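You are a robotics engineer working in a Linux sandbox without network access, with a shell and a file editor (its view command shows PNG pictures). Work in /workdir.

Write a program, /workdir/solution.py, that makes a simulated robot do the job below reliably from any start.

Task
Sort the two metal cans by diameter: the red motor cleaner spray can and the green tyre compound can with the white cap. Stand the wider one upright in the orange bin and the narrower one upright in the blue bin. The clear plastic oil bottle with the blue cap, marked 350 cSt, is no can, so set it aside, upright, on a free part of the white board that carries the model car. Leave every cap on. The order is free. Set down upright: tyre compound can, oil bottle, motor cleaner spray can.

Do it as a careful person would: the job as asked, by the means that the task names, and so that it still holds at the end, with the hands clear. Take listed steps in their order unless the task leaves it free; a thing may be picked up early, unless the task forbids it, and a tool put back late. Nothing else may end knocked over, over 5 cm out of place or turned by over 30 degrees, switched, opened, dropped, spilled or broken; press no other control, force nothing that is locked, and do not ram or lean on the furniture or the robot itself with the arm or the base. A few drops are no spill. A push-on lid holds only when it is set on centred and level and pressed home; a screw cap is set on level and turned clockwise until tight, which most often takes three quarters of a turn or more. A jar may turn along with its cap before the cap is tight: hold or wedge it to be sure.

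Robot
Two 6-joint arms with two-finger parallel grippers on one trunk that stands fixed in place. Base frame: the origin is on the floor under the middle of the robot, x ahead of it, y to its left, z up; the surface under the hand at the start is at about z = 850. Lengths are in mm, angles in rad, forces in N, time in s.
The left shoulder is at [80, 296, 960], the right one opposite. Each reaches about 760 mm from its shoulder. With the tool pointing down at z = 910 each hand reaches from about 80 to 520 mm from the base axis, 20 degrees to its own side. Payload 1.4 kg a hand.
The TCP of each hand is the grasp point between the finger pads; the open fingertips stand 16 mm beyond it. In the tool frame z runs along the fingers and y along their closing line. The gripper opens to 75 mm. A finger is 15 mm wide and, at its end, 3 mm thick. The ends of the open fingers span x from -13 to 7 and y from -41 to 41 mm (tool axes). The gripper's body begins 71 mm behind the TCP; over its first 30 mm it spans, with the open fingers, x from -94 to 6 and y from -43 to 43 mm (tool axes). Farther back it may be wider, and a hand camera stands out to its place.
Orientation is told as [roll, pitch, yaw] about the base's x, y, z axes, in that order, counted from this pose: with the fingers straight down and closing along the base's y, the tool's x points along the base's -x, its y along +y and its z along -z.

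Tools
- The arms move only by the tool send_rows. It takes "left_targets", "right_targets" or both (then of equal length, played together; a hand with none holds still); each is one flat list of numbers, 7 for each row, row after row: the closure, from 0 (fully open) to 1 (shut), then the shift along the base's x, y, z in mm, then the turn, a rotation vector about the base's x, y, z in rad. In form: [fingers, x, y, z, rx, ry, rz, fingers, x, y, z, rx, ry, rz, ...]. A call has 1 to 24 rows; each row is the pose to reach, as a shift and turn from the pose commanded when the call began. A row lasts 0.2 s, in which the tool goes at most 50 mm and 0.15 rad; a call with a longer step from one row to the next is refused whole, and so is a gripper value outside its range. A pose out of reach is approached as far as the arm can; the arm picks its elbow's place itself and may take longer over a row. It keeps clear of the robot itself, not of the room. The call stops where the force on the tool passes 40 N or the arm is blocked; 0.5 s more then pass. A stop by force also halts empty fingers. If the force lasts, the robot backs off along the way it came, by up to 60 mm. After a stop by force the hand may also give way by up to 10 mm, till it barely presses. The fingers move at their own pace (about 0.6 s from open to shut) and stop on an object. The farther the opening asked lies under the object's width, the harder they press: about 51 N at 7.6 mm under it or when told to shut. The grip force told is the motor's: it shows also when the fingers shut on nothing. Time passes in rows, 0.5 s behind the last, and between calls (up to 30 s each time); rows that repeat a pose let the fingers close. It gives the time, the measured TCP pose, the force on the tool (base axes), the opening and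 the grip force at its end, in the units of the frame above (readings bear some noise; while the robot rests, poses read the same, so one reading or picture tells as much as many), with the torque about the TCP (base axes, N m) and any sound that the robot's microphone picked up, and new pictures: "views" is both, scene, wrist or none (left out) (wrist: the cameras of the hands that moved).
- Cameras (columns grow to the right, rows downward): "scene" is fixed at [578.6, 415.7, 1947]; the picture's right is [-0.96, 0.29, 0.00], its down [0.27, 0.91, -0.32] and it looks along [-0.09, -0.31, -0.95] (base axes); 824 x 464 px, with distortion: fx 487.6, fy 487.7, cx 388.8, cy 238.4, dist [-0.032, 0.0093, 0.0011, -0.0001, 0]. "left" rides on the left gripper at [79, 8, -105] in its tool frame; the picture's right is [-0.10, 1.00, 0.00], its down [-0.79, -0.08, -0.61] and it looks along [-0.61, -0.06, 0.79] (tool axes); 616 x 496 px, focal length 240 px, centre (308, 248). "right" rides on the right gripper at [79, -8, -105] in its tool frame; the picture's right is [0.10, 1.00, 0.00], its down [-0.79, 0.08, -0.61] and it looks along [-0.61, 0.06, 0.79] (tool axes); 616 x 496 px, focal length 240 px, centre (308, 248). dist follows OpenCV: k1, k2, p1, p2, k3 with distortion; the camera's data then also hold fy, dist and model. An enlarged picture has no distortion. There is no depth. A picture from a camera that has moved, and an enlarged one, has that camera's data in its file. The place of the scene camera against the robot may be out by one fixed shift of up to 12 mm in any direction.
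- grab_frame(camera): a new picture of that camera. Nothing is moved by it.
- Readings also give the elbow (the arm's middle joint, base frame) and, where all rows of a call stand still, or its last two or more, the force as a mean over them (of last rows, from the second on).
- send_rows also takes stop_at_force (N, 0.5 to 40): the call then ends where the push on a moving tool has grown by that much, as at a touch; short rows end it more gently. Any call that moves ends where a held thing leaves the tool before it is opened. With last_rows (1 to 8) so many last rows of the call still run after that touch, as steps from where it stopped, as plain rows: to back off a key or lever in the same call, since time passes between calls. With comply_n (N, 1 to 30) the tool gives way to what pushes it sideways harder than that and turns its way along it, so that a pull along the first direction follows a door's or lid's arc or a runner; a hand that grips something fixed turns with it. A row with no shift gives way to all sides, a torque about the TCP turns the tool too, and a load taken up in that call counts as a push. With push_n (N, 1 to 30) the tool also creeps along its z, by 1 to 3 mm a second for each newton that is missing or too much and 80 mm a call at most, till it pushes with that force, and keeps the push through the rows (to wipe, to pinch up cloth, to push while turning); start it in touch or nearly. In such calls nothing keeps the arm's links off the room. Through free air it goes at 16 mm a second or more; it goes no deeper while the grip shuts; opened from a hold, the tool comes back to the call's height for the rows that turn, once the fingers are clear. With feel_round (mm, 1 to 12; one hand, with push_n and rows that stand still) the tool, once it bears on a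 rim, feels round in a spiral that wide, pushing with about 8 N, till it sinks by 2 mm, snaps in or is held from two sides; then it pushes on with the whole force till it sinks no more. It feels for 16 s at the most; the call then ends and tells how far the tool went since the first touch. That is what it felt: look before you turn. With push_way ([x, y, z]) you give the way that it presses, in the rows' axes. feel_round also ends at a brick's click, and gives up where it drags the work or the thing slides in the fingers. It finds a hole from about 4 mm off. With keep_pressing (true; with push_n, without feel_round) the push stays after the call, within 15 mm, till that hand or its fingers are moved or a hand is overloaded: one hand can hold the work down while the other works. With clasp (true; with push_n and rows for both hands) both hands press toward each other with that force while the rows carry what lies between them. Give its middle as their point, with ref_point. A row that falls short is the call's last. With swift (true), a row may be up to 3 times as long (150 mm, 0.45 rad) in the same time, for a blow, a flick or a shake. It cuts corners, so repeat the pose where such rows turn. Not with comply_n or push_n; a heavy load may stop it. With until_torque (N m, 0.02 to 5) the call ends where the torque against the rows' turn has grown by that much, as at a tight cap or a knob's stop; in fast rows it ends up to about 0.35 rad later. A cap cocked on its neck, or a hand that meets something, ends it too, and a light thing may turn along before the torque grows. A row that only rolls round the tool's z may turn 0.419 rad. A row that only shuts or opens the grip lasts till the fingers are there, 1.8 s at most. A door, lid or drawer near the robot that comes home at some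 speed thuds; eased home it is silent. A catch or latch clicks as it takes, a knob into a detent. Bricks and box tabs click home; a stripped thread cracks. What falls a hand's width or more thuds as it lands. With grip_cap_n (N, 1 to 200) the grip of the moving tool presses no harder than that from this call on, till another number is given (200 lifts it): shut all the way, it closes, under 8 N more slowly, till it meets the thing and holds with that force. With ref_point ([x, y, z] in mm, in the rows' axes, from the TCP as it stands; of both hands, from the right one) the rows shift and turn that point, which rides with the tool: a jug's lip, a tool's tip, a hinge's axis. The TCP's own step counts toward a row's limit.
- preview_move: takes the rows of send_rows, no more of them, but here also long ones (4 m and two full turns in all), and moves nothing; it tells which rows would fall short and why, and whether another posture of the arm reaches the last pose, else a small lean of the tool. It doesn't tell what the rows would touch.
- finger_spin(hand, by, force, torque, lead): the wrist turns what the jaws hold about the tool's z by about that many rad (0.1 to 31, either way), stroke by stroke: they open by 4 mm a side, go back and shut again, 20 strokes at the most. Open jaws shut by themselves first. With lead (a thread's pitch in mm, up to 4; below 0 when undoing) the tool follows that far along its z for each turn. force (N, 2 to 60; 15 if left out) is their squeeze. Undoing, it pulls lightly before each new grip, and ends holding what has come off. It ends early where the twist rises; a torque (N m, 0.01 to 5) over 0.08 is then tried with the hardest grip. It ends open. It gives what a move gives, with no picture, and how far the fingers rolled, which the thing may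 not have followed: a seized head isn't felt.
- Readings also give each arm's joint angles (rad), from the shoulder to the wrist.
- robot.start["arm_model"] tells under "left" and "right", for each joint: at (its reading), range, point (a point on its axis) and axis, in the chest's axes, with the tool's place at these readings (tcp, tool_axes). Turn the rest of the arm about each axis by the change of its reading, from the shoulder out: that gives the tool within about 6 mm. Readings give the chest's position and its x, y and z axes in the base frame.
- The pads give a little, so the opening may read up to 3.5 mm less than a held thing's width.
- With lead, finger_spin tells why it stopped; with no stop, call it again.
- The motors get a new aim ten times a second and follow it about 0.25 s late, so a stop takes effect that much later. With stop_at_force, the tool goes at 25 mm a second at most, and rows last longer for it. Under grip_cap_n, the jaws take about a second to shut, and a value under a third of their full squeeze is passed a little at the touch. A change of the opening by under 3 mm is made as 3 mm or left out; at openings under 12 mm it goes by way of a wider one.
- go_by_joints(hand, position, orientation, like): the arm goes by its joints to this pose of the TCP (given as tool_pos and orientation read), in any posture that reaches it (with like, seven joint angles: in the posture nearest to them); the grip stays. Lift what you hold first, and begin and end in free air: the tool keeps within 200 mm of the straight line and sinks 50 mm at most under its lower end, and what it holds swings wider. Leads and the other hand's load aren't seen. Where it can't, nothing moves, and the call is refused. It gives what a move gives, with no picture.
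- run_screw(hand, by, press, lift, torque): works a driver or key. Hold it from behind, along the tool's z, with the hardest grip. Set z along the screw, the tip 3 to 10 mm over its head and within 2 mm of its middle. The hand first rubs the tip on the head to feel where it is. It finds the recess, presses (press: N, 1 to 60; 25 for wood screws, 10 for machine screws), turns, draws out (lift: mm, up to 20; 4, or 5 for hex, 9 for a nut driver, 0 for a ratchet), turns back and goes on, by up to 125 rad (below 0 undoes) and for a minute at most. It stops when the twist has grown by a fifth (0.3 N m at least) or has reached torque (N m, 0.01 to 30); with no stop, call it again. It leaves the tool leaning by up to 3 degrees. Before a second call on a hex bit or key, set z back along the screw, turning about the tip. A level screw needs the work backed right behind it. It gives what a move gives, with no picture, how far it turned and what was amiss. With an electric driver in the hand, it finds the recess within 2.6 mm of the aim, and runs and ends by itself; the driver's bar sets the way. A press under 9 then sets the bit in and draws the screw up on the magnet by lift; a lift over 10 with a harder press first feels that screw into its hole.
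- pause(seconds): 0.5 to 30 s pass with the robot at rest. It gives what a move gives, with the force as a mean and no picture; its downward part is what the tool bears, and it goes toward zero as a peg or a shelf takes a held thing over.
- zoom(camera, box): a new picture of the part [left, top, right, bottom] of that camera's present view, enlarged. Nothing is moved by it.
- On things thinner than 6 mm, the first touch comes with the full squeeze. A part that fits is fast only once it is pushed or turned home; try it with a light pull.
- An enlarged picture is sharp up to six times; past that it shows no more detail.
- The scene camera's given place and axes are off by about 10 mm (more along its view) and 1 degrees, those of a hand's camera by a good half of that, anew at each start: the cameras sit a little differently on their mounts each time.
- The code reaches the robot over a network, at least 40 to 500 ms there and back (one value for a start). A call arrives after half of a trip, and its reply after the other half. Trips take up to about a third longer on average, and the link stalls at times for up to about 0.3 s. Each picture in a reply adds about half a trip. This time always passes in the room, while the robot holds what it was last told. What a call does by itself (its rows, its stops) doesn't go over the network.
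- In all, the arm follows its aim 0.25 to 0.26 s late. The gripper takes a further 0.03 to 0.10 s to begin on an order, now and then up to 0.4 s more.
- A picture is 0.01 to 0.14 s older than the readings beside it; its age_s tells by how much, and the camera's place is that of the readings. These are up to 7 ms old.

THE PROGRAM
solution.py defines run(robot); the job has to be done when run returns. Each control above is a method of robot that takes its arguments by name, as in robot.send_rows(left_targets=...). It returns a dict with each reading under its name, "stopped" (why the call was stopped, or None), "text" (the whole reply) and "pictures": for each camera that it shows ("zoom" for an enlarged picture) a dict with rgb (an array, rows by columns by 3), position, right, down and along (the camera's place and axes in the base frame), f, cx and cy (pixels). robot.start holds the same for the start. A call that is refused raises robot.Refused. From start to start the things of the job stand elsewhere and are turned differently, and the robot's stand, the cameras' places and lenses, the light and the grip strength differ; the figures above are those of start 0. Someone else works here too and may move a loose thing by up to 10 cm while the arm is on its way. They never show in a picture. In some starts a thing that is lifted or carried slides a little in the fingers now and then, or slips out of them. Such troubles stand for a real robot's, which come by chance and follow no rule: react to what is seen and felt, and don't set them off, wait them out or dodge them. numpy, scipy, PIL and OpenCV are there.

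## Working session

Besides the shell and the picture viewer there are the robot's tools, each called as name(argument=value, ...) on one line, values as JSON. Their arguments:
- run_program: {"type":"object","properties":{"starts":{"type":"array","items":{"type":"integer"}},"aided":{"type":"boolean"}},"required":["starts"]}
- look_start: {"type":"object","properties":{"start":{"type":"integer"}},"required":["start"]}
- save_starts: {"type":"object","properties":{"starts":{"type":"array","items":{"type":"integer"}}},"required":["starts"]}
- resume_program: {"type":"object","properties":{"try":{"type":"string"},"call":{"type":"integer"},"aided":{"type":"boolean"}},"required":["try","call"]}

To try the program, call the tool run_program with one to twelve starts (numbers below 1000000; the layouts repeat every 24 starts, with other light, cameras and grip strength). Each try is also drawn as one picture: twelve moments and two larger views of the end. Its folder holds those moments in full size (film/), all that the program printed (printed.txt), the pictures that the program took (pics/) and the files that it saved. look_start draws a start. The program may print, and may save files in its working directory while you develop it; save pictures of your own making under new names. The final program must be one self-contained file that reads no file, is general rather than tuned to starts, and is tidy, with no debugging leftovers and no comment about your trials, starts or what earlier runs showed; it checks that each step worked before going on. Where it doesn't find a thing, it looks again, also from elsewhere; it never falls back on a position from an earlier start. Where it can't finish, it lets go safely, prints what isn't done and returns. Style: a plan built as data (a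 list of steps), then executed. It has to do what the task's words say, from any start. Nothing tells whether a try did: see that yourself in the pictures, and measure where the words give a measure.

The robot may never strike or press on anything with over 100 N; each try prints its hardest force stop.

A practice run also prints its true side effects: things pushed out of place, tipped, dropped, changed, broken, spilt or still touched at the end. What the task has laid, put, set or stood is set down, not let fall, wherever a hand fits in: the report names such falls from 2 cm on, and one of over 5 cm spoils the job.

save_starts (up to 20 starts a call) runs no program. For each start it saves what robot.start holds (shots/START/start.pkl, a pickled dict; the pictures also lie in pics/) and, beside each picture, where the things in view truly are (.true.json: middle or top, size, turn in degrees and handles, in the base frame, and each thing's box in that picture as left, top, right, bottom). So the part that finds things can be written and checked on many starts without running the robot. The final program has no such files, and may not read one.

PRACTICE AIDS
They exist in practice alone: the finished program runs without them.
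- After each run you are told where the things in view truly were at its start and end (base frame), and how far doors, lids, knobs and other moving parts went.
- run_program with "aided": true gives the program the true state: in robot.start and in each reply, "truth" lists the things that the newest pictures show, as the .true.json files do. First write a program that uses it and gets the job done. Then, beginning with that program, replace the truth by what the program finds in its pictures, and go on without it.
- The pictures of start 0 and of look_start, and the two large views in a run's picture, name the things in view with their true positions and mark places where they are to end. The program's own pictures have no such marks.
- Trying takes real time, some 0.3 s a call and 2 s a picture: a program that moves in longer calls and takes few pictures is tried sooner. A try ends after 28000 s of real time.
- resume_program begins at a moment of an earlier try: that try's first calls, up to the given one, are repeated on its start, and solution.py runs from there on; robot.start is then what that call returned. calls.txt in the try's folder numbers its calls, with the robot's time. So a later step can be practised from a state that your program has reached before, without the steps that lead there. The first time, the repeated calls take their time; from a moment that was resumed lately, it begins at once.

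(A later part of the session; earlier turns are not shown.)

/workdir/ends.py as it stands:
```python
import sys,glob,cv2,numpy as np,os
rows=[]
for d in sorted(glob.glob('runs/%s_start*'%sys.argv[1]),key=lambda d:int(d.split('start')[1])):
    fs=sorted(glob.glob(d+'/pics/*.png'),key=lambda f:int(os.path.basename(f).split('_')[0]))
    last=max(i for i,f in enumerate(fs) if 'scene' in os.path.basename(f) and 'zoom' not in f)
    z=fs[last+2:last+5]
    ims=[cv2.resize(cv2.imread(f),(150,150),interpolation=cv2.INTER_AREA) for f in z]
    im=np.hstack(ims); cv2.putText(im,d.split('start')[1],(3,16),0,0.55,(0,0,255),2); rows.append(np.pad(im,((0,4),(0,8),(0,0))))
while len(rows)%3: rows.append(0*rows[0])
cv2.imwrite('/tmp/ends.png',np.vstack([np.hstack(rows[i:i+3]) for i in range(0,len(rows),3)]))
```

run_program(starts=[264,265,266,268,269,270,271,272,273,276,277,278])

```text
start 264: the program ran to its end; ended at 242 s after 177 calls; force stops 0; side effects: none; picture: runs/038_start264/film.png
truly, at the start (base frame, mm): tyre compound can middle [527.0, -30.0, 897.0], turned -90.0 degrees; parts bin middle [376.0, -71.0, 875.0], turned 170.0 degrees; damper oil bottle middle [482.0, 118.0, 905.0], turned -22.0 degrees; set-up board middle [808.0, 150.0, 860.0], turned -90.0 degrees; motor cleaner can middle [436.0, 276.0, 939.0], turned 75.0 degrees; parts bin middle [412.0, 442.0, 875.0], turned 19.0 degrees; measuring cup middle [380.0, 170.0, 879.0], turned -90.0 degrees; spray button middle [436.0, 276.0, 1037.0], slid to -0.0 (shut 0.0, open 3.0); oil bottle cap middle [482.0, 118.0, 955.0], turned -22.0 degrees; dusting brush middle [638.0, -344.0, 858.0], turned -20.0 degrees; spur gear middle [660.0, -204.0, 859.0], turned -90.0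 degrees; parts tray middle [660.0, -180.0, 863.0], turned -90.0 degrees; dauber cap middle [526.0, -30.0, 907.0], turned -90.0 degrees; spur gear middle [660.0, -154.0, 859.0], turned -90.0 degrees; rear axle middle [649.0, 142.0, 904.0], turned to 0.0 degrees (shut 0.0, open 360.0); wheel hub middle [649.0, 104.0, 904.0], turned to 0.0 degrees (shut 0.0, open 360.0)
truly, at the end (base frame, mm): tyre compound can middle [384.0, -76.0, 899.0], turned -77.0 degrees; parts bin middle [379.0, -74.0, 875.0], turned 170.0 degrees; damper oil bottle middle [654.0, 257.0, 922.0], turned -20.0 degrees; set-up board middle [808.0, 150.0, 860.0], turned -90.0 degrees; motor cleaner can middle [420.0, 444.0, 943.0], turned 97.0 degrees; parts bin middle [417.0, 444.0, 875.0], turned 19.0 degrees; spray button middle [420.0, 444.0, 1041.0], slid to -0.0 (shut 0.0, open 3.0)
truly, parts that move: spray button slides from 0 (shut) to 3 (open) mm: -0 at the start, -0 to -0 on the way, -0 at the end; rear axle turns from 0 (shut) to 360 (open) degrees: 0 at the start, 0 to 0 on the way, 0 at the end; wheel hub turns from 0 (shut) to 360 (open) degrees: 0 at the start, 0 to 0 on the way, 0 at the end; tyres drawer slides from 0 (shut) to 380 (open) mm: 0 at the start, 0 to 0 on the way, 0 at the end; pinion gear turns from 0 (shut) to 360 (open) degrees: -0 at the start, -0 to -0 on the way, -0 at the end; lap timer reset key slides from 0 (shut) to 1 (open) mm: -0 at the start, -0 to -0 on the way, -0 at the end
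Done: the tyre compound can (53 mm across) stands in its place, the blue bin.
Done: the motor cleaner spray can (67 mm across) stands in its place, the orange bin.
Done: the oil bottle (37 mm across) stands in its place, the white board.

start 265: the program ran to its end; ended at 241 s after 172 calls; force stops 0; side effects: none; picture: runs/038_start265/film.png
truly, at the start (base frame, mm): tyre compound can middle [527.0, -30.0, 897.0], turned -90.0 degrees; parts bin middle [376.0, -67.0, 875.0], turned 18.0 degrees; damper oil bottle middle [516.0, 64.0, 905.0], turned -11.0 degrees; set-up board middle [808.0, 150.0, 860.0], turned -90.0 degrees; motor cleaner can middle [499.0, 293.0, 939.0], turned 123.0 degrees; parts bin middle [441.0, 436.0, 875.0], turned 74.0 degrees; measuring cup middle [380.0, 170.0, 879.0], turned -90.0 degrees; spray button middle [499.0, 293.0, 1037.0], slid to -0.0 (shut 0.0, open 3.0); dusting brush middle [638.0, -344.0, 858.0], turned -20.0 degrees; spur gear middle [660.0, -204.0, 859.0], turned -90.0 degrees; parts tray middle [660.0, -180.0, 863.0], turned -90.0 degrees; tools drawer middle [481.0, -450.0, 652.0], slid to 0.0 (shut 0.0, open 380.0); dauber cap middle [526.0, -30.0, 907.0], turned -90.0 degrees; spur gear middle [660.0, -154.0, 859.0], turned -90.0 degrees; oil bottle cap middle [516.0, 64.0, 955.0], turned -11.0 degrees; rear axle middle [649.0, 142.0, 904.0], turned to 0.0 degrees (shut 0.0, open 360.0)
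truly, at the end (base frame, mm): tyre compound can middle [383.0, -64.0, 899.0], turned -88.0 degrees; parts bin middle [379.0, -65.0, 875.0], turned 18.0 degrees; damper oil bottle middle [646.0, 260.0, 922.0], turned 1.0 degrees; set-up board middle [808.0, 150.0, 860.0], turned -90.0 degrees; motor cleaner can middle [447.0, 438.0, 943.0], turned 146.0 degrees; parts bin middle [446.0, 437.0, 875.0], turned 74.0 degrees; spray button middle [447.0, 438.0, 1041.0], slid to -0.0 (shut 0.0, open 3.0)
truly, parts that move: spray button slides from 0 (shut) to 3 (open) mm: -0 at the start, -0 to -0 on the way, -0 at the end; tools drawer slides from 0 (shut) to 380 (open) mm: 0 at the start, 0 to 0 on the way, 0 at the end; rear axle turns from 0 (shut) to 360 (open) degrees: 0 at the start, 0 to 0 on the way, 0 at the end; wheel hub turns from 0 (shut) to 360 (open) degrees: 0 at the start, 0 to 0 on the way, 0 at the end; pinion gear turns from 0 (shut) to 360 (open) degrees: -0 at the start, -0 to -0 on the way, -0 at the end; lap timer reset key slides from 0 (shut) to 1 (open) mm: -0 at the start, -0 to -0 on the way, -0 at the end; lap timer start key slides from 0 (shut) to 1 (open) mm: -0 at the start, -0 to -0 on the way, -0 at the end
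Done: the tyre compound can (52 mm across) stands in its place, the blue bin.
Done: the motor cleaner spray can (67 mm across) stands in its place, the orange bin.
Done: the oil bottle (39 mm across) stands in its place, the white board.

start 266: the program ran to its end; ended at 233 s after 178 calls; force stops 0; side effects: none; picture: runs/038_start266/film.png
truly, at the start (base frame, mm): tyre compound can middle [527.0, -80.0, 897.0], turned -90.0 degrees; parts bin middle [345.0, -77.0, 875.0], turned 155.0 degrees; damper oil bottle middle [527.0, 60.0, 905.0], turned 129.0 degrees; set-up board middle [808.0, 100.0, 860.0], turned -90.0 degrees; motor cleaner can middle [516.0, 145.0, 939.0], turned 8.0 degrees; parts bin middle [350.0, 278.0, 875.0], turned 164.0 degrees; measuring cup middle [380.0, 120.0, 879.0], turned -90.0 degrees; spray button middle [516.0, 145.0, 1037.0], slid to -0.0 (shut 0.0, open 3.0); cleaning swab middle [715.0, 352.0, 855.0], turned -22.0 degrees; dauber cap middle [526.0, -80.0, 907.0], turned -90.0 degrees; oil bottle cap middle [527.0, 60.0, 955.0], turned 129.0 degrees; rear axle middle [649.0, 92.0, 904.0], turned to 0.0 degrees (shut 0.0, open 360.0); battery pack middle [650.0, 520.0, 862.0], turned -83.0 degrees; spur gear middle [660.0, -254.0, 859.0], turned -90.0 degrees; parts tray middle [660.0, -230.0, 863.0], turned -90.0 degrees; battery pack middle [718.0, 475.0, 862.0], turned -86.0 degrees
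truly, at the end (base frame, mm): tyre compound can middle [349.0, -76.0, 899.0], turned -132.0 degrees; parts bin middle [346.0, -76.0, 875.0], turned 155.0 degrees; damper oil bottle middle [647.0, 198.0, 922.0], turned 163.0 degrees; set-up board middle [808.0, 100.0, 860.0], turned -90.0 degrees; motor cleaner can middle [358.0, 280.0, 943.0], turned 31.0 degrees; parts bin middle [358.0, 279.0, 875.0], turned 164.0 degrees; spray button middle [358.0, 280.0, 1041.0], slid to -0.0 (shut 0.0, open 3.0)
truly, parts that move: spray button slides from 0 (shut) to 3 (open) mm: -0 at the start, -0 to -0 on the way, -0 at the end; rear axle turns from 0 (shut) to 360 (open) degrees: 0 at the start, 0 to 0 on the way, 0 at the end; wheel hub turns from 0 (shut) to 360 (open) degrees: 0 at the start, 0 to 0 on the way, 0 at the end; pinion gear turns from 0 (shut) to 360 (open) degrees: -0 at the start, -0 to -0 on the way, -0 at the end
Done: the tyre compound can (54 mm across) stands in its place, the blue bin.
Done: the motor cleaner spray can (66 mm across) stands in its place, the orange bin.
Done: the oil bottle (38 mm across) stands in its place, the white board.

start 268: the program ran to its end; ended at 229 s after 169 calls; force stops 0; side effects: none; picture: runs/038_start268/film.png
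truly, at the start (base frame, mm): tyre compound can middle [527.0, 20.0, 897.0], turned -90.0 degrees; parts bin middle [378.0, -91.0, 875.0], turned -142.0 degrees; damper oil bottle middle [376.0, 143.0, 905.0], turned -95.0 degrees; set-up board middle [808.0, 200.0, 860.0], turned -90.0 degrees; motor cleaner can middle [484.0, 251.0, 939.0], turned -6.0 degrees; parts bin middle [447.0, 466.0, 875.0], turned -80.0 degrees; measuring cup middle [380.0, 220.0, 879.0], turned -90.0 degrees; oil bottle cap middle [376.0, 143.0, 955.0], turned -95.0 degrees; spray button middle [484.0, 251.0, 1037.0], slid to -0.0 (shut 0.0, open 3.0); dusting brush middle [638.0, -294.0, 858.0], turned -20.0 degrees; tools drawer middle [481.0, -400.0, 652.0], slid to 0.0 (shut 0.0, open 380.0); spur gear middle [660.0, -154.0, 859.0], turned -90.0 degrees; parts tray middle [660.0, -130.0, 863.0], turned -90.0 degrees; spur gear middle [660.0, -104.0, 859.0], turned -90.0 degrees; dauber cap middle [526.0, 20.0, 907.0], turned -90.0 degrees; rear axle middle [649.0, 192.0, 904.0], turned to 0.0 degrees (shut 0.0, open 360.0)
truly, at the end (base frame, mm): tyre compound can middle [385.0, -86.0, 899.0], turned -90.0 degrees; parts bin middle [381.0, -89.0, 875.0], turned -142.0 degrees; damper oil bottle middle [639.0, 89.0, 922.0], turned -37.0 degrees; set-up board middle [808.0, 200.0, 860.0], turned -90.0 degrees; motor cleaner can middle [461.0, 469.0, 943.0], turned 26.0 degrees; parts bin middle [457.0, 469.0, 875.0], turned -80.0 degrees; spray button middle [461.0, 469.0, 1041.0], slid to -0.0 (shut 0.0, open 3.0)
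truly, parts that move: spray button slides from 0 (shut) to 3 (open) mm: -0 at the start, -0 to -0 on the way, -0 at the end; tools drawer slides from 0 (shut) to 380 (open) mm: 0 at the start, 0 to 0 on the way, 0 at the end; rear axle turns from 0 (shut) to 360 (open) degrees: 0 at the start, 0 to 0 on the way, 0 at the end; wheel hub turns from 0 (shut) to 360 (open) degrees: 0 at the start, 0 to 0 on the way, 0 at the end; pinion gear turns from 0 (shut) to 360 (open) degrees: -0 at the start, -0 to -0 on the way, -0 at the end
Done: the tyre compound can (53 mm across) stands in its place, the blue bin.
Done: the motor cleaner spray can (66 mm across) stands in its place, the orange bin.
Done: the oil bottle (37 mm across) stands in its place, the white board.

start 269: the program ran to its end; ended at 267 s after 171 calls; force stops 0; side effects: none; picture: runs/038_start269/film.png
truly, at the start (base frame, mm): tyre compound can middle [527.0, -80.0, 897.0], turned -90.0 degrees; parts bin middle [331.0, -144.0, 875.0], turned 178.0 degrees; damper oil bottle middle [374.0, 35.0, 905.0], turned -119.0 degrees; set-up board middle [808.0, 100.0, 860.0], turned -90.0 degrees; motor cleaner can middle [517.0, 278.0, 939.0], turned -54.0 degrees; parts bin middle [374.0, 279.0, 875.0], turned 38.0 degrees; spray button middle [517.0, 278.0, 1037.0], slid to -0.0 (shut 0.0, open 3.0); dauber cap middle [526.0, -80.0, 907.0], turned -90.0 degrees; spur gear middle [660.0, -254.0, 859.0], turned -90.0 degrees; dusting brush middle [638.0, -394.0, 858.0], turned -20.0 degrees; parts tray middle [660.0, -230.0, 863.0], turned -90.0 degrees; spur gear middle [660.0, -204.0, 859.0], turned -90.0 degrees; measuring cup middle [380.0, 120.0, 879.0], turned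 -90.0 degrees; battery pack middle [650.0, 520.0, 862.0], turned -83.0 degrees; tools drawer middle [481.0, -500.0, 652.0], slid to 0.0 (shut 0.0, open 380.0); battery pack middle [718.0, 475.0, 862.0], turned -86.0 degrees
truly, at the end (base frame, mm): tyre compound can middle [337.0, -143.0, 899.0], turned -94.0 degrees; parts bin middle [333.0, -142.0, 875.0], turned 178.0 degrees; damper oil bottle middle [655.0, 199.0, 922.0], turned -63.0 degrees; set-up board middle [808.0, 100.0, 860.0], turned -90.0 degrees; motor cleaner can middle [385.0, 279.0, 943.0], turned -51.0 degrees; parts bin middle [384.0, 278.0, 875.0], turned 37.0 degrees; spray button middle [385.0, 279.0, 1041.0], slid to -0.0 (shut 0.0, open 3.0)
truly, parts that move: spray button slides from 0 (shut) to 3 (open) mm: -0 at the start, -0 to -0 on the way, -0 at the end; tools drawer slides from 0 (shut) to 380 (open) mm: 0 at the start, 0 to 0 on the way, 0 at the end; wheel hub turns from 0 (shut) to 360 (open) degrees: 0 at the start, 0 to 0 on the way, 0 at the end; pinion gear turns from 0 (shut) to 360 (open) degrees: -0 at the start, -0 to -0 on the way, -0 at the end; rear axle turns from 0 (shut) to 360 (open) degrees: 0 at the start, 0 to 0 on the way, 0 at the end
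Done: the tyre compound can (54 mm across) stands in its place, the blue bin.
Done: the motor cleaner spray can (66 mm across) stands in its place, the orange bin.
Done: the oil bottle (38 mm across) stands in its place, the white board.

start 270: the program ran to its end; ended at 280 s after 171 calls; force stops 0; side effects: none; picture: runs/038_start270/film.png
truly, at the start (base frame, mm): tyre compound can middle [527.0, -280.0, 897.0], turned -90.0 degrees; parts bin middle [439.0, -390.0, 875.0], turned 83.0 degrees; damper oil bottle middle [455.0, -100.0, 905.0], turned -41.0 degrees; set-up board middle [808.0, -100.0, 860.0], turned -90.0 degrees; motor cleaner can middle [487.0, 151.0, 939.0], turned 8.0 degrees; parts bin middle [350.0, 173.0, 875.0], turned 174.0 degrees; dauber cap middle [526.0, -280.0, 907.0], turned -90.0 degrees; spray button middle [487.0, 151.0, 1037.0], slid to -0.0 (shut 0.0, open 3.0); measuring cup middle [380.0, -80.0, 879.0], turned -90.0 degrees; battery pack middle [650.0, 320.0, 862.0], turned -83.0 degrees; oil bottle cap middle [455.0, -100.0, 955.0], turned -41.0 degrees; lap timer reset key middle [658.0, 477.0, 866.0], slid to -0.0 (shut 0.0, open 1.0); battery pack middle [718.0, 275.0, 862.0], turned -86.0 degrees; lap timer start key middle [658.0, 503.0, 866.0], slid to -0.0 (shut 0.0, open 1.0); pocket lap timer middle [670.0, 490.0, 859.0], turned -90.0 degrees; cleaning swab middle [715.0, 152.0, 855.0], turned -22.0 degrees
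truly, at the end (base frame, mm): tyre compound can middle [440.0, -393.0, 899.0], turned -176.0 degrees; parts bin middle [439.0, -390.0, 875.0], turned 83.0 degrees; damper oil bottle middle [648.0, -208.0, 922.0], turned -30.0 degrees; set-up board middle [808.0, -100.0, 860.0], turned -90.0 degrees; motor cleaner can middle [357.0, 170.0, 943.0], turned 11.0 degrees; parts bin middle [353.0, 171.0, 875.0], turned 173.0 degrees; dauber cap middle [440.0, -393.0, 909.0], turned -176.0 degrees; spray button middle [357.0, 170.0, 1041.0], slid to -0.0 (shut 0.0, open 3.0)
truly, parts that move: spray button slides from 0 (shut) to 3 (open) mm: -0 at the start, -0 to -0 on the way, -0 at the end; lap timer reset key slides from 0 (shut) to 1 (open) mm: -0 at the start, -0 to -0 on the way, -0 at the end; lap timer start key slides from 0 (shut) to 1 (open) mm: -0 at the start, -0 to -0 on the way, -0 at the end; wheel hub turns from 0 (shut) to 360 (open) degrees: 0 at the start, 0 to 0 on the way, 0 at the end; rear axle turns from 0 (shut) to 360 (open) degrees: 0 at the start, 0 to 0 on the way, 0 at the end; pinion gear turns from 0 (shut) to 360 (open) degrees: -0 at the start, -0 to -0 on the way, -0 at the end
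Done: the tyre compound can (54 mm across) stands in its place, the blue bin.
Done: the motor cleaner spray can (66 mm across) stands in its place, the orange bin.
Done: the oil bottle (39 mm across) stands in its place, the white board.

start 271: the program ran to its end; ended at 241 s after 172 calls; force stops 0; side effects: none; picture: runs/038_start271/film.png
truly, at the start (base frame, mm): tyre compound can middle [527.0, -30.0, 897.0], turned -90.0 degrees; parts bin middle [403.0, 45.0, 875.0], turned 6.0 degrees; damper oil bottle middle [533.0, 66.0, 905.0], turned -8.0 degrees; set-up board middle [808.0, 150.0, 860.0], turned -90.0 degrees; motor cleaner can middle [519.0, 275.0, 941.0], turned -1.0 degrees; parts bin middle [481.0, 386.0, 877.0], turned -102.0 degrees; measuring cup middle [380.0, 170.0, 879.0], turned -90.0 degrees; dusting brush middle [638.0, -344.0, 858.0], turned -20.0 degrees; spray button middle [515.0, 275.0, 1038.0], slid to -0.0 (shut 0.0, open 3.0); spur gear middle [660.0, -204.0, 859.0], turned -90.0 degrees; parts tray middle [660.0, -180.0, 863.0], turned -90.0 degrees; spur gear middle [660.0, -154.0, 859.0], turned -90.0 degrees; dauber cap middle [526.0, -30.0, 907.0], turned -90.0 degrees; oil bottle cap middle [531.0, 66.0, 956.0], turned -8.0 degrees; rear axle middle [649.0, 142.0, 904.0], turned to 0.0 degrees (shut 0.0, open 360.0); sponge middle [750.0, -450.0, 869.0]
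truly, at the end (base frame, mm): tyre compound can middle [408.0, 49.0, 899.0], turned -113.0 degrees; parts bin middle [406.0, 48.0, 875.0], turned 6.0 degrees; damper oil bottle middle [647.0, 250.0, 922.0], turned 35.0 degrees; set-up board middle [808.0, 150.0, 860.0], turned -90.0 degrees; motor cleaner can middle [484.0, 387.0, 945.0], turned 11.0 degrees; parts bin middle [481.0, 386.0, 877.0], turned -102.0 degrees; spray button middle [482.0, 387.0, 1043.0], slid to -0.0 (shut 0.0, open 3.0)
truly, parts that move: spray button slides from 0 (shut) to 3 (open) mm: -0 at the start, -0 to -0 on the way, -0 at the end; rear axle turns from 0 (shut) to 360 (open) degrees: 0 at the start, 0 to 0 on the way, 0 at the end; tyres drawer slides from 0 (shut) to 380 (open) mm: 0 at the start, 0 to 0 on the way, 0 at the end; wheel hub turns from 0 (shut) to 360 (open) degrees: 0 at the start, 0 to 0 on the way, 0 at the end; pinion gear turns from 0 (shut) to 360 (open) degrees: -0 at the start, -0 to -0 on the way, -0 at the end
Done: the tyre compound can (52 mm across) stands in its place, the blue bin.
Done: the motor cleaner spray can (66 mm across) stands in its place, the orange bin.
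Done: the oil bottle (37 mm across) stands in its place, the white board.

start 272: the program ran to its end; ended at 291 s after 178 calls; force stops 0; side effects: none; picture: runs/038_start272/film.png
truly, at the start (base frame, mm): tyre compound can middle [527.0, -280.0, 897.0], turned -90.0 degrees; parts bin middle [356.0, -215.0, 875.0], turned 94.0 degrees; damper oil bottle middle [507.0, -150.0, 905.0], turned 90.0 degrees; set-up board middle [808.0, -100.0, 860.0], turned -90.0 degrees; motor cleaner can middle [500.0, 15.0, 939.0], turned 165.0 degrees; parts bin middle [418.0, 167.0, 875.0], turned 76.0 degrees; battery pack middle [650.0, 320.0, 862.0], turned -83.0 degrees; battery pack middle [718.0, 275.0, 862.0], turned -86.0 degrees; tools drawer middle [481.0, -700.0, 652.0], slid to 0.0 (shut 0.0, open 380.0); lap timer start key middle [658.0, 503.0, 866.0], slid to -0.0 (shut 0.0, open 1.0); pocket lap timer middle [670.0, 490.0, 859.0], turned -90.0 degrees; spray button middle [500.0, 15.0, 1037.0], slid to -0.0 (shut 0.0, open 3.0); cleaning swab middle [715.0, 152.0, 855.0], turned -22.0 degrees; dusting brush middle [638.0, -594.0, 858.0], turned -20.0 degrees; dauber cap middle [526.0, -280.0, 907.0], turned -90.0 degrees; measuring cup middle [380.0, -80.0, 879.0], turned -90.0 degrees
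truly, at the end (base frame, mm): tyre compound can middle [359.0, -214.0, 899.0], turned -7.0 degrees; parts bin middle [357.0, -215.0, 875.0], turned 94.0 degrees; damper oil bottle middle [647.0, -210.0, 922.0], turned 67.0 degrees; set-up board middle [808.0, -100.0, 860.0], turned -90.0 degrees; motor cleaner can middle [425.0, 163.0, 943.0], turned 178.0 degrees; parts bin middle [424.0, 165.0, 875.0], turned 76.0 degrees; dauber cap middle [359.0, -214.0, 909.0], turned -7.0 degrees
truly, parts that move: tools drawer slides from 0 (shut) to 380 (open) mm: 0 at the start, 0 to 0 on the way, 0 at the end; lap timer start key slides from 0 (shut) to 1 (open) mm: -0 at the start, -0 to -0 on the way, -0 at the end; spray button slides from 0 (shut) to 3 (open) mm: -0 at the start, -0 to -0 on the way, -0 at the end; rear axle turns from 0 (shut) to 360 (open) degrees: 0 at the start, 0 to 0 on the way, 0 at the end; wheel hub turns from 0 (shut) to 360 (open) degrees: 0 at the start, 0 to 0 on the way, 0 at the end; pinion gear turns from 0 (shut) to 360 (open) degrees: -0 at the start, -0 to -0 on the way, -0 at the end
Done: the tyre compound can (54 mm across) stands in its place, the blue bin.
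Done: the motor cleaner spray can (66 mm across) stands in its place, the orange bin.
Done: the oil bottle (38 mm across) stands in its place, the white board.

start 273: the program ran to its end; ended at 223 s after 173 calls; force stops 0; side effects: none; picture: runs/038_start273/film.png
truly, at the start (base frame, mm): tyre compound can middle [527.0, -280.0, 897.0], turned -90.0 degrees; parts bin middle [370.0, -381.0, 875.0], turned -129.0 degrees; damper oil bottle middle [456.0, -164.0, 905.0], turned -28.0 degrees; set-up board middle [808.0, -100.0, 860.0], turned -90.0 degrees; motor cleaner can middle [512.0, -16.0, 939.0], turned -44.0 degrees; parts bin middle [356.0, 131.0, 875.0], turned -111.0 degrees; battery pack middle [650.0, 320.0, 862.0], turned -83.0 degrees; battery pack middle [718.0, 275.0, 862.0], turned -86.0 degrees; lap timer start key middle [658.0, 503.0, 866.0], slid to -0.0 (shut 0.0, open 1.0); pocket lap timer middle [670.0, 490.0, 859.0], turned -90.0 degrees; tools drawer middle [481.0, -700.0, 652.0], slid to 0.0 (shut 0.0, open 380.0); cleaning swab middle [715.0, 152.0, 855.0], turned -22.0 degrees; spray button middle [512.0, -16.0, 1037.0], slid to -0.0 (shut 0.0, open 3.0); measuring cup middle [380.0, -80.0, 879.0], turned -90.0 degrees; battery pack middle [785.0, 270.0, 862.0], turned -93.0 degrees; dusting brush middle [638.0, -594.0, 858.0], turned -20.0 degrees
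truly, at the end (base frame, mm): tyre compound can middle [373.0, -378.0, 899.0], turned -42.0 degrees; parts bin middle [371.0, -381.0, 875.0], turned -129.0 degrees; damper oil bottle middle [653.0, -202.0, 922.0], turned -31.0 degrees; set-up board middle [808.0, -100.0, 860.0], turned -90.0 degrees; motor cleaner can middle [361.0, 135.0, 943.0], turned -24.0 degrees; parts bin middle [358.0, 133.0, 875.0], turned -112.0 degrees; dauber cap middle [373.0, -378.0, 909.0], turned -42.0 degrees; spray button middle [361.0, 135.0, 1041.0], slid to -0.0 (shut 0.0, open 3.0)
truly, parts that move: lap timer start key slides from 0 (shut) to 1 (open) mm: -0 at the start, -0 to -0 on the way, -0 at the end; tools drawer slides from 0 (shut) to 380 (open) mm: 0 at the start, 0 to 0 on the way, 0 at the end; spray button slides from 0 (shut) to 3 (open) mm: -0 at the start, -0 to -0 on the way, -0 at the end; wheel hub turns from 0 (shut) to 360 (open) degrees: 0 at the start, 0 to 0 on the way, 0 at the end; rear axle turns from 0 (shut) to 360 (open) degrees: 0 at the start, 0 to 0 on the way, 0 at the end; pinion gear turns from 0 (shut) to 360 (open) degrees: -0 at the start, -0 to -0 on the way, -0 at the end
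Done: the tyre compound can (54 mm across) stands in its place, the blue bin.
Done: the motor cleaner spray can (66 mm across) stands in its place, the orange bin.
Done: the oil bottle (38 mm across) stands in its place, the white board.

start 276: the program ran to its end; ended at 256 s after 177 calls; force stops 0; side effects: none; picture: runs/038_start276/film.png
truly, at the start (base frame, mm): tyre compound can middle [527.0, 20.0, 897.0], turned -90.0 degrees; parts bin middle [390.0, -107.0, 875.0], turned -140.0 degrees; damper oil bottle middle [391.0, 156.0, 905.0], turned -113.0 degrees; set-up board middle [808.0, 200.0, 860.0], turned -90.0 degrees; motor cleaner can middle [519.0, 275.0, 941.0], turned 98.0 degrees; parts bin middle [400.0, 450.0, 875.0], turned 167.0 degrees; measuring cup middle [380.0, 220.0, 879.0], turned -90.0 degrees; oil bottle cap middle [391.0, 156.0, 955.0], turned -113.0 degrees; dusting brush middle [638.0, -294.0, 858.0], turned -20.0 degrees; spray button middle [514.0, 275.0, 1038.0], slid to -0.0 (shut 0.0, open 3.0); tools drawer middle [481.0, -400.0, 652.0], slid to 0.0 (shut 0.0, open 380.0); spur gear middle [660.0, -154.0, 859.0], turned -90.0 degrees; parts tray middle [660.0, -130.0, 863.0], turned -90.0 degrees; spur gear middle [660.0, -104.0, 859.0], turned -90.0 degrees; dauber cap middle [526.0, 20.0, 907.0], turned -90.0 degrees; rear axle middle [649.0, 192.0, 904.0], turned to 0.0 degrees (shut 0.0, open 360.0)
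truly, at the end (base frame, mm): tyre compound can middle [400.0, -104.0, 899.0], turned -70.0 degrees; parts bin middle [394.0, -105.0, 875.0], turned -140.0 degrees; damper oil bottle middle [658.0, 304.0, 922.0], turned -43.0 degrees; set-up board middle [808.0, 200.0, 860.0], turned -90.0 degrees; motor cleaner can middle [417.0, 457.0, 943.0], turned 121.0 degrees; parts bin middle [415.0, 457.0, 875.0], turned 167.0 degrees; spray button middle [417.0, 457.0, 1041.0], slid to -0.0 (shut 0.0, open 3.0)
truly, parts that move: spray button slides from 0 (shut) to 3 (open) mm: -0 at the start, -0 to -0 on the way, -0 at the end; tools drawer slides from 0 (shut) to 380 (open) mm: 0 at the start, 0 to 0 on the way, 0 at the end; rear axle turns from 0 (shut) to 360 (open) degrees: 0 at the start, 0 to 0 on the way, 0 at the end; wheel hub turns from 0 (shut) to 360 (open) degrees: 0 at the start, 0 to 0 on the way, 0 at the end; pinion gear turns from 0 (shut) to 360 (open) degrees: -0 at the start, -0 to -0 on the way, -0 at the end
Done: the tyre compound can (52 mm across) stands in its place, the blue bin.
Done: the motor cleaner spray can (66 mm across) stands in its place, the orange bin.
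Done: the oil bottle (37 mm across) stands in its place, the white board.

start 277: the program ran to its end; ended at 295 s after 170 calls; force stops 0; side effects: none; picture: runs/038_start277/film.png
truly, at the start (base frame, mm): tyre compound can middle [527.0, -80.0, 897.0], turned -90.0 degrees; parts bin middle [405.0, -169.0, 875.0], turned -163.0 degrees; damper oil bottle middle [458.0, 21.0, 905.0], turned 113.0 degrees; set-up board middle [808.0, 100.0, 860.0], turned -90.0 degrees; motor cleaner can middle [509.0, 158.0, 939.0], turned 13.0 degrees; parts bin middle [444.0, 315.0, 875.0], turned 109.0 degrees; measuring cup middle [380.0, 120.0, 879.0], turned -90.0 degrees; spray button middle [509.0, 158.0, 1037.0], slid to -0.0 (shut 0.0, open 3.0); dauber cap middle [526.0, -80.0, 907.0], turned -90.0 degrees; oil bottle cap middle [458.0, 21.0, 955.0], turned 113.0 degrees; tools drawer middle [481.0, -500.0, 652.0], slid to 0.0 (shut 0.0, open 380.0); dusting brush middle [638.0, -394.0, 858.0], turned -20.0 degrees; spur gear middle [660.0, -254.0, 859.0], turned -90.0 degrees; parts tray middle [660.0, -230.0, 863.0], turned -90.0 degrees; spur gear middle [660.0, -204.0, 859.0], turned -90.0 degrees; rear axle middle [649.0, 92.0, 904.0], turned to 0.0 degrees (shut 0.0, open 360.0)
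truly, at the end (base frame, mm): tyre compound can middle [413.0, -167.0, 899.0], turned -92.0 degrees; parts bin middle [411.0, -167.0, 875.0], turned -163.0 degrees; damper oil bottle middle [651.0, 208.0, 922.0], turned 135.0 degrees; set-up board middle [808.0, 100.0, 860.0], turned -90.0 degrees; motor cleaner can middle [450.0, 315.0, 943.0], turned 35.0 degrees; parts bin middle [445.0, 315.0, 875.0], turned 109.0 degrees; spray button middle [450.0, 315.0, 1041.0], slid to -0.0 (shut 0.0, open 3.0)
truly, parts that move: spray button slides from 0 (shut) to 3 (open) mm: -0 at the start, -0 to -0 on the way, -0 at the end; tools drawer slides from 0 (shut) to 380 (open) mm: 0 at the start, 0 to 0 on the way, 0 at the end; rear axle turns from 0 (shut) to 360 (open) degrees: 0 at the start, 0 to 0 on the way, 0 at the end; wheel hub turns from 0 (shut) to 360 (open) degrees: 0 at the start, 0 to 0 on the way, 0 at the end; pinion gear turns from 0 (shut) to 360 (open) degrees: -0 at the start, -0 to -0 on the way, -0 at the end
Done: the tyre compound can (54 mm across) stands in its place, the blue bin.
Done: the motor cleaner spray can (66 mm across) stands in its place, the orange bin.
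Done: the oil bottle (39 mm across) stands in its place, the white board.

start 278: the program ran to its end; ended at 294 s after 181 calls; force stops 0; side effects: none; picture: runs/038_start278/film.png
truly, at the start (base frame, mm): tyre compound can middle [527.0, 20.0, 897.0], turned -90.0 degrees; parts bin middle [415.0, -76.0, 875.0], turned -98.0 degrees; damper oil bottle middle [377.0, 144.0, 905.0], turned -164.0 degrees; set-up board middle [808.0, 200.0, 860.0], turned -90.0 degrees; motor cleaner can middle [497.0, 244.0, 939.0], turned 169.0 degrees; parts bin middle [418.0, 483.0, 875.0], turned 118.0 degrees; measuring cup middle [380.0, 220.0, 879.0], turned -90.0 degrees; oil bottle cap middle [377.0, 144.0, 955.0], turned -164.0 degrees; dusting brush middle [638.0, -294.0, 858.0], turned -20.0 degrees; tools drawer middle [481.0, -400.0, 652.0], slid to 0.0 (shut 0.0, open 380.0); spur gear middle [660.0, -154.0, 859.0], turned -90.0 degrees; parts tray middle [660.0, -130.0, 863.0], turned -90.0 degrees; spur gear middle [660.0, -104.0, 859.0], turned -90.0 degrees; dauber cap middle [526.0, 20.0, 907.0], turned -90.0 degrees; rear axle middle [649.0, 192.0, 904.0], turned to 0.0 degrees (shut 0.0, open 360.0); sponge middle [750.0, -400.0, 869.0]
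truly, at the end (base frame, mm): tyre compound can middle [417.0, -82.0, 899.0], turned -146.0 degrees; parts bin middle [417.0, -78.0, 875.0], turned -98.0 degrees; damper oil bottle middle [653.0, 308.0, 922.0], turned -77.0 degrees; set-up board middle [808.0, 200.0, 860.0], turned -90.0 degrees; motor cleaner can middle [419.0, 482.0, 943.0], turned -157.0 degrees; parts bin middle [421.0, 484.0, 875.0], turned 118.0 degrees; spray button middle [419.0, 482.0, 1041.0], slid to -0.0 (shut 0.0, open 3.0)
truly, parts that move: tools drawer slides from 0 (shut) to 380 (open) mm: 0 at the start, 0 to 0 on the way, 0 at the end; rear axle turns from 0 (shut) to 360 (open) degrees: 0 at the start, 0 to 0 on the way, 0 at the end; tyres drawer slides from 0 (shut) to 380 (open) mm: 0 at the start, 0 to 0 on the way, 0 at the end; wheel hub turns from 0 (shut) to 360 (open) degrees: 0 at the start, 0 to 0 on the way, 0 at the end; pinion gear turns from 0 (shut) to 360 (open) degrees: -0 at the start, -0 to -0 on the way, -0 at the end; spray button slides from 0 (shut) to 3 (open) mm: -0 at the start, -0 to -0 on the way, -0 at the end
Done: the tyre compound can (54 mm across) stands in its place, the blue bin.
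Done: the motor cleaner spray can (66 mm across) stands in its place, the orange bin.
Done: the oil bottle (38 mm across) stands in its place, the white board.
```

```bash
cd /workdir && python3 ends.py 038 && python3 -c "
import cv2; print(cv2.imread('/tmp/ends.png').shape)"
```

```text
(616, 1374, 3)
```

View /tmp/ends.png

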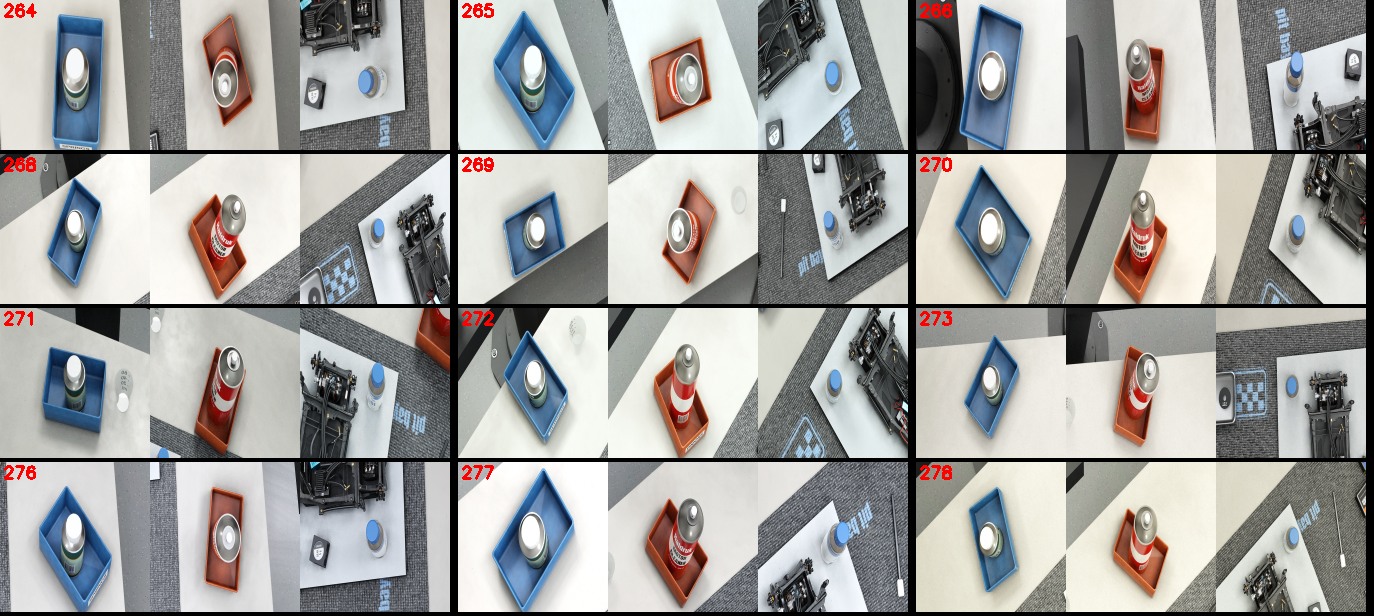

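run_program(starts=[274,275,298,299,267,291])

```text
start 274: the program ran to its end; ended at 130 s after 160 calls; force stops 0; side effects: none; picture: runs/039_start274/film.png
truly, at the start (base frame, mm): tyre compound can middle [527.0, -280.0, 897.0], turned -90.0 degrees; parts bin middle [374.0, -362.0, 875.0], turned 52.0 degrees; damper oil bottle middle [516.0, -65.0, 905.0], turned -161.0 degrees; set-up board middle [808.0, -100.0, 860.0], turned -90.0 degrees; motor cleaner can middle [513.0, 63.0, 939.0], turned -112.0 degrees; parts bin middle [355.0, 181.0, 875.0], turned 63.0 degrees; dauber cap middle [526.0, -280.0, 907.0], turned -90.0 degrees; measuring cup middle [380.0, -80.0, 879.0], turned -90.0 degrees; oil bottle cap middle [516.0, -65.0, 955.0], turned -161.0 degrees; spur gear middle [660.0, -404.0, 859.0], turned -90.0 degrees; parts tray middle [660.0, -430.0, 863.0], turned -90.0 degrees; wheel hub middle [649.0, -146.0, 904.0], turned to 0.0 degrees (shut 0.0, open 360.0); spur gear middle [660.0, -454.0, 859.0], turned -90.0 degrees; rear axle middle [649.0, -108.0, 904.0], turned to 0.0 degrees (shut 0.0, open 360.0); pinion gear middle [671.0, -133.0, 907.0], turned to -0.0 degrees (shut 0.0, open 360.0); spray button middle [513.0, 63.0, 1037.0], slid to -0.0 (shut 0.0, open 3.0)
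truly, at the end (base frame, mm): tyre compound can middle [527.0, -280.0, 897.0], turned -90.0 degrees; parts bin middle [374.0, -362.0, 875.0], turned 52.0 degrees; damper oil bottle middle [516.0, -65.0, 905.0], turned -161.0 degrees; set-up board middle [808.0, -100.0, 860.0], turned -90.0 degrees; motor cleaner can middle [513.0, 63.0, 939.0], turned -112.0 degrees; parts bin middle [355.0, 181.0, 875.0], turned 63.0 degrees; dauber cap middle [526.0, -280.0, 907.0], turned -90.0 degrees; measuring cup middle [380.0, -80.0, 879.0], turned -90.0 degrees; oil bottle cap middle [516.0, -65.0, 955.0], turned -161.0 degrees; spur gear middle [660.0, -404.0, 859.0], turned -90.0 degrees; parts tray middle [660.0, -430.0, 863.0], turned -90.0 degrees; wheel hub middle [649.0, -146.0, 904.0], turned to 0.0 degrees (shut 0.0, open 360.0); spur gear middle [660.0, -454.0, 859.0], turned -90.0 degrees; rear axle middle [649.0, -108.0, 904.0], turned to 0.0 degrees (shut 0.0, open 360.0); spray button middle [513.0, 63.0, 1037.0], slid to -0.0 (shut 0.0, open 3.0); pinion gear middle [671.0, -133.0, 907.0], turned to -0.0 degrees (shut 0.0, open 360.0)
truly, parts that move: wheel hub turns from 0 (shut) to 360 (open) degrees: 0 at the start, 0 to 0 on the way, 0 at the end; rear axle turns from 0 (shut) to 360 (open) degrees: 0 at the start, 0 to 0 on the way, 0 at the end; pinion gear turns from 0 (shut) to 360 (open) degrees: -0 at the start, -0 to -0 on the way, -0 at the end; spray button slides from 0 (shut) to 3 (open) mm: -0 at the start, -0 to -0 on the way, -0 at the end
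Setback: the left hand fell 218 mm short.
Setback: the left hand fell 218 mm short.
Setback: the left hand fell 217 mm short.
Setback: the left hand fell 217 mm short.
Setback: the left hand fell 217 mm short.
Setback: the left hand fell 217 mm short.
Setback: the left hand fell 217 mm short.
Setback: the left hand fell 217 mm short.
Setback: the left hand fell 217 mm short.
Setback: the left hand fell 217 mm short.
Setback: the left hand fell 217 mm short.
Setback: the left hand fell 217 mm short.
Setback: the left hand fell 217 mm short.
Setback: the left hand fell 217 mm short.
Setback: the left hand fell 217 mm short.
Setback: the left hand fell 217 mm short.
Setback: the left hand fell 216 mm short.
Setback: the left hand fell 216 mm short.
Setback: the left hand fell 216 mm short.
Setback: the left hand fell 216 mm short.
Setback: the left hand fell 216 mm short.
Setback: the left hand fell 216 mm short.
Setback: the left hand fell 216 mm short.
Setback: the left hand fell 216 mm short.
Setback: the left hand fell 216 mm short.
Setback: the left hand fell 216 mm short.
Setback: the left hand fell 216 mm short.
Setback: the left hand fell 216 mm short.
Setback: the left hand fell 216 mm short.
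Setback: the left hand fell 216 mm short.
Setback: the left hand fell 216 mm short.
Setback: the left hand fell 216 mm short.
Setback: the left hand fell 216 mm short.
Setback: the left hand fell 216 mm short.
Setback: the left hand fell 216 mm short.
Setback: the left hand fell 216 mm short.
Setback: the left hand fell 216 mm short.
Setback: the left hand fell 216 mm short.
Setback: the left hand fell 216 mm short.
Setback: the left hand fell 216 mm short.
NOT done: the tyre compound can does not stand in its place.
NOT done: the motor cleaner spray can does not stand in its place.
NOT done: the oil bottle does not stand in its place.

start 275: the simulator could not run this start; take another

start 298: the simulator could not run this start; take another

start 299: the simulator could not run this start; take another

start 267: the program ran to its end; ended at 305 s after 220 calls; force stops 0; side effects: none; picture: runs/039_start267/film.png
truly, at the start (base frame, mm): tyre compound can middle [527.0, -380.0, 897.0], turned -90.0 degrees; parts bin middle [344.0, -495.0, 875.0], turned 114.0 degrees; damper oil bottle middle [367.0, -255.0, 905.0], turned -167.0 degrees; set-up board middle [808.0, -200.0, 860.0], turned -90.0 degrees; motor cleaner can middle [486.0, -125.0, 939.0], turned 168.0 degrees; parts bin middle [416.0, 99.0, 875.0], turned -34.0 degrees; battery pack middle [650.0, 220.0, 862.0], turned -83.0 degrees; lap timer reset key middle [658.0, 377.0, 866.0], slid to -0.0 (shut 0.0, open 1.0); pocket lap timer middle [670.0, 390.0, 859.0], turned -90.0 degrees; battery pack middle [718.0, 175.0, 862.0], turned -86.0 degrees; dauber cap middle [526.0, -380.0, 907.0], turned -90.0 degrees; oil bottle cap middle [367.0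, -255.0, 955.0], turned -167.0 degrees; kitchen scale tare button middle [704.0, 535.0, 869.0], slid to -0.0 (shut 0.0, open 2.0); tools drawer middle [481.0, -800.0, 652.0], slid to 0.0 (shut 0.0, open 380.0); battery pack middle [785.0, 170.0, 862.0], turned -93.0 degrees; cleaning swab middle [715.0, 52.0, 855.0], turned -22.0 degrees
truly, at the end (base frame, mm): tyre compound can middle [350.0, -501.0, 899.0], turned -133.0 degrees; parts bin middle [347.0, -498.0, 875.0], turned 113.0 degrees; damper oil bottle middle [653.0, -317.0, 922.0], turned 113.0 degrees; set-up board middle [808.0, -200.0, 860.0], turned -90.0 degrees; motor cleaner can middle [420.0, 104.0, 943.0], turned -171.0 degrees; parts bin middle [419.0, 102.0, 875.0], turned -34.0 degrees; dauber cap middle [350.0, -501.0, 909.0], turned -133.0 degrees
truly, parts that move: lap timer reset key slides from 0 (shut) to 1 (open) mm: -0 at the start, -0 to -0 on the way, -0 at the end; kitchen scale tare button slides from 0 (shut) to 2 (open) mm: -0 at the start, -0 to -0 on the way, -0 at the end; tools drawer slides from 0 (shut) to 380 (open) mm: 0 at the start, 0 to 0 on the way, 0 at the end; spray button slides from 0 (shut) to 3 (open) mm: -0 at the start, -0 to -0 on the way, -0 at the end; wheel hub turns from 0 (shut) to 360 (open) degrees: 0 at the start, 0 to 0 on the way, 0 at the end; rear axle turns from 0 (shut) to 360 (open) degrees: 0 at the start, 0 to 0 on the way, 0 at the end; pinion gear turns from 0 (shut) to 360 (open) degrees: -0 at the start, -0 to -0 on the way, -0 at the end
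Setback: the oil bottle is not where it was.
Done: the tyre compound can (54 mm across) stands in its place, the blue bin.
Done: the motor cleaner spray can (66 mm across) stands in its place, the orange bin.
Done: the oil bottle (39 mm across) stands in its place, the white board.

start 291: the simulator could not run this start; take another
```

```bash
cd /workdir && ls runs/039_start274 runs/039_start274/pics | head -30; head -14 runs/039_start274/calls.txt | cut -c1-400
```

```text
runs/039_start274:
calls.txt
film
film.png
pics
printed.txt
solution.py

runs/039_start274/pics:
000_left.json
000_left.png
000_right.json
000_right.png
000_scene.json
000_scene.png
1 0.8 s send_rows
2 1.6 s send_rows
3 2.5 s send_rows
4 3.3 s send_rows
5 4.1 s send_rows
6 4.9 s send_rows
7 5.7 s send_rows
8 6.5 s send_rows
9 7.3 s send_rows
10 8.1 s send_rows
11 8.9 s send_rows
12 9.8 s send_rows
13 10.6 s send_rows
14 11.4 s send_rows
```

View /workdir/runs/039_start274/film.png

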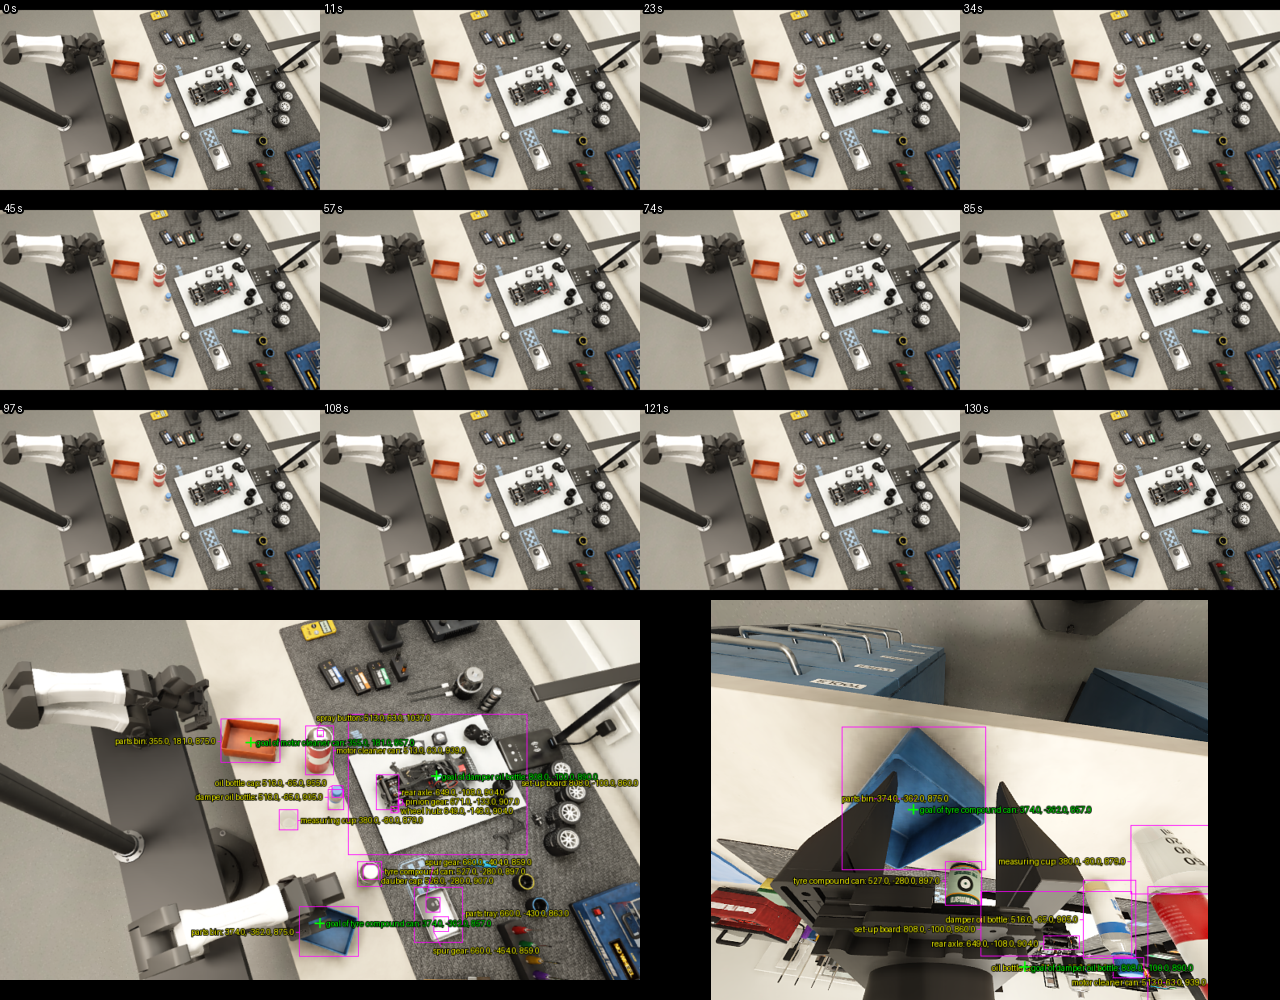

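save_starts(starts=[274,267])

```text
shots/274: start.pkl, pics/000_scene.true.json, pics/000_right.true.json, pics/000_left.true.json
shots/267: start.pkl, pics/000_scene.true.json, pics/000_right.true.json, pics/000_left.true.json
```

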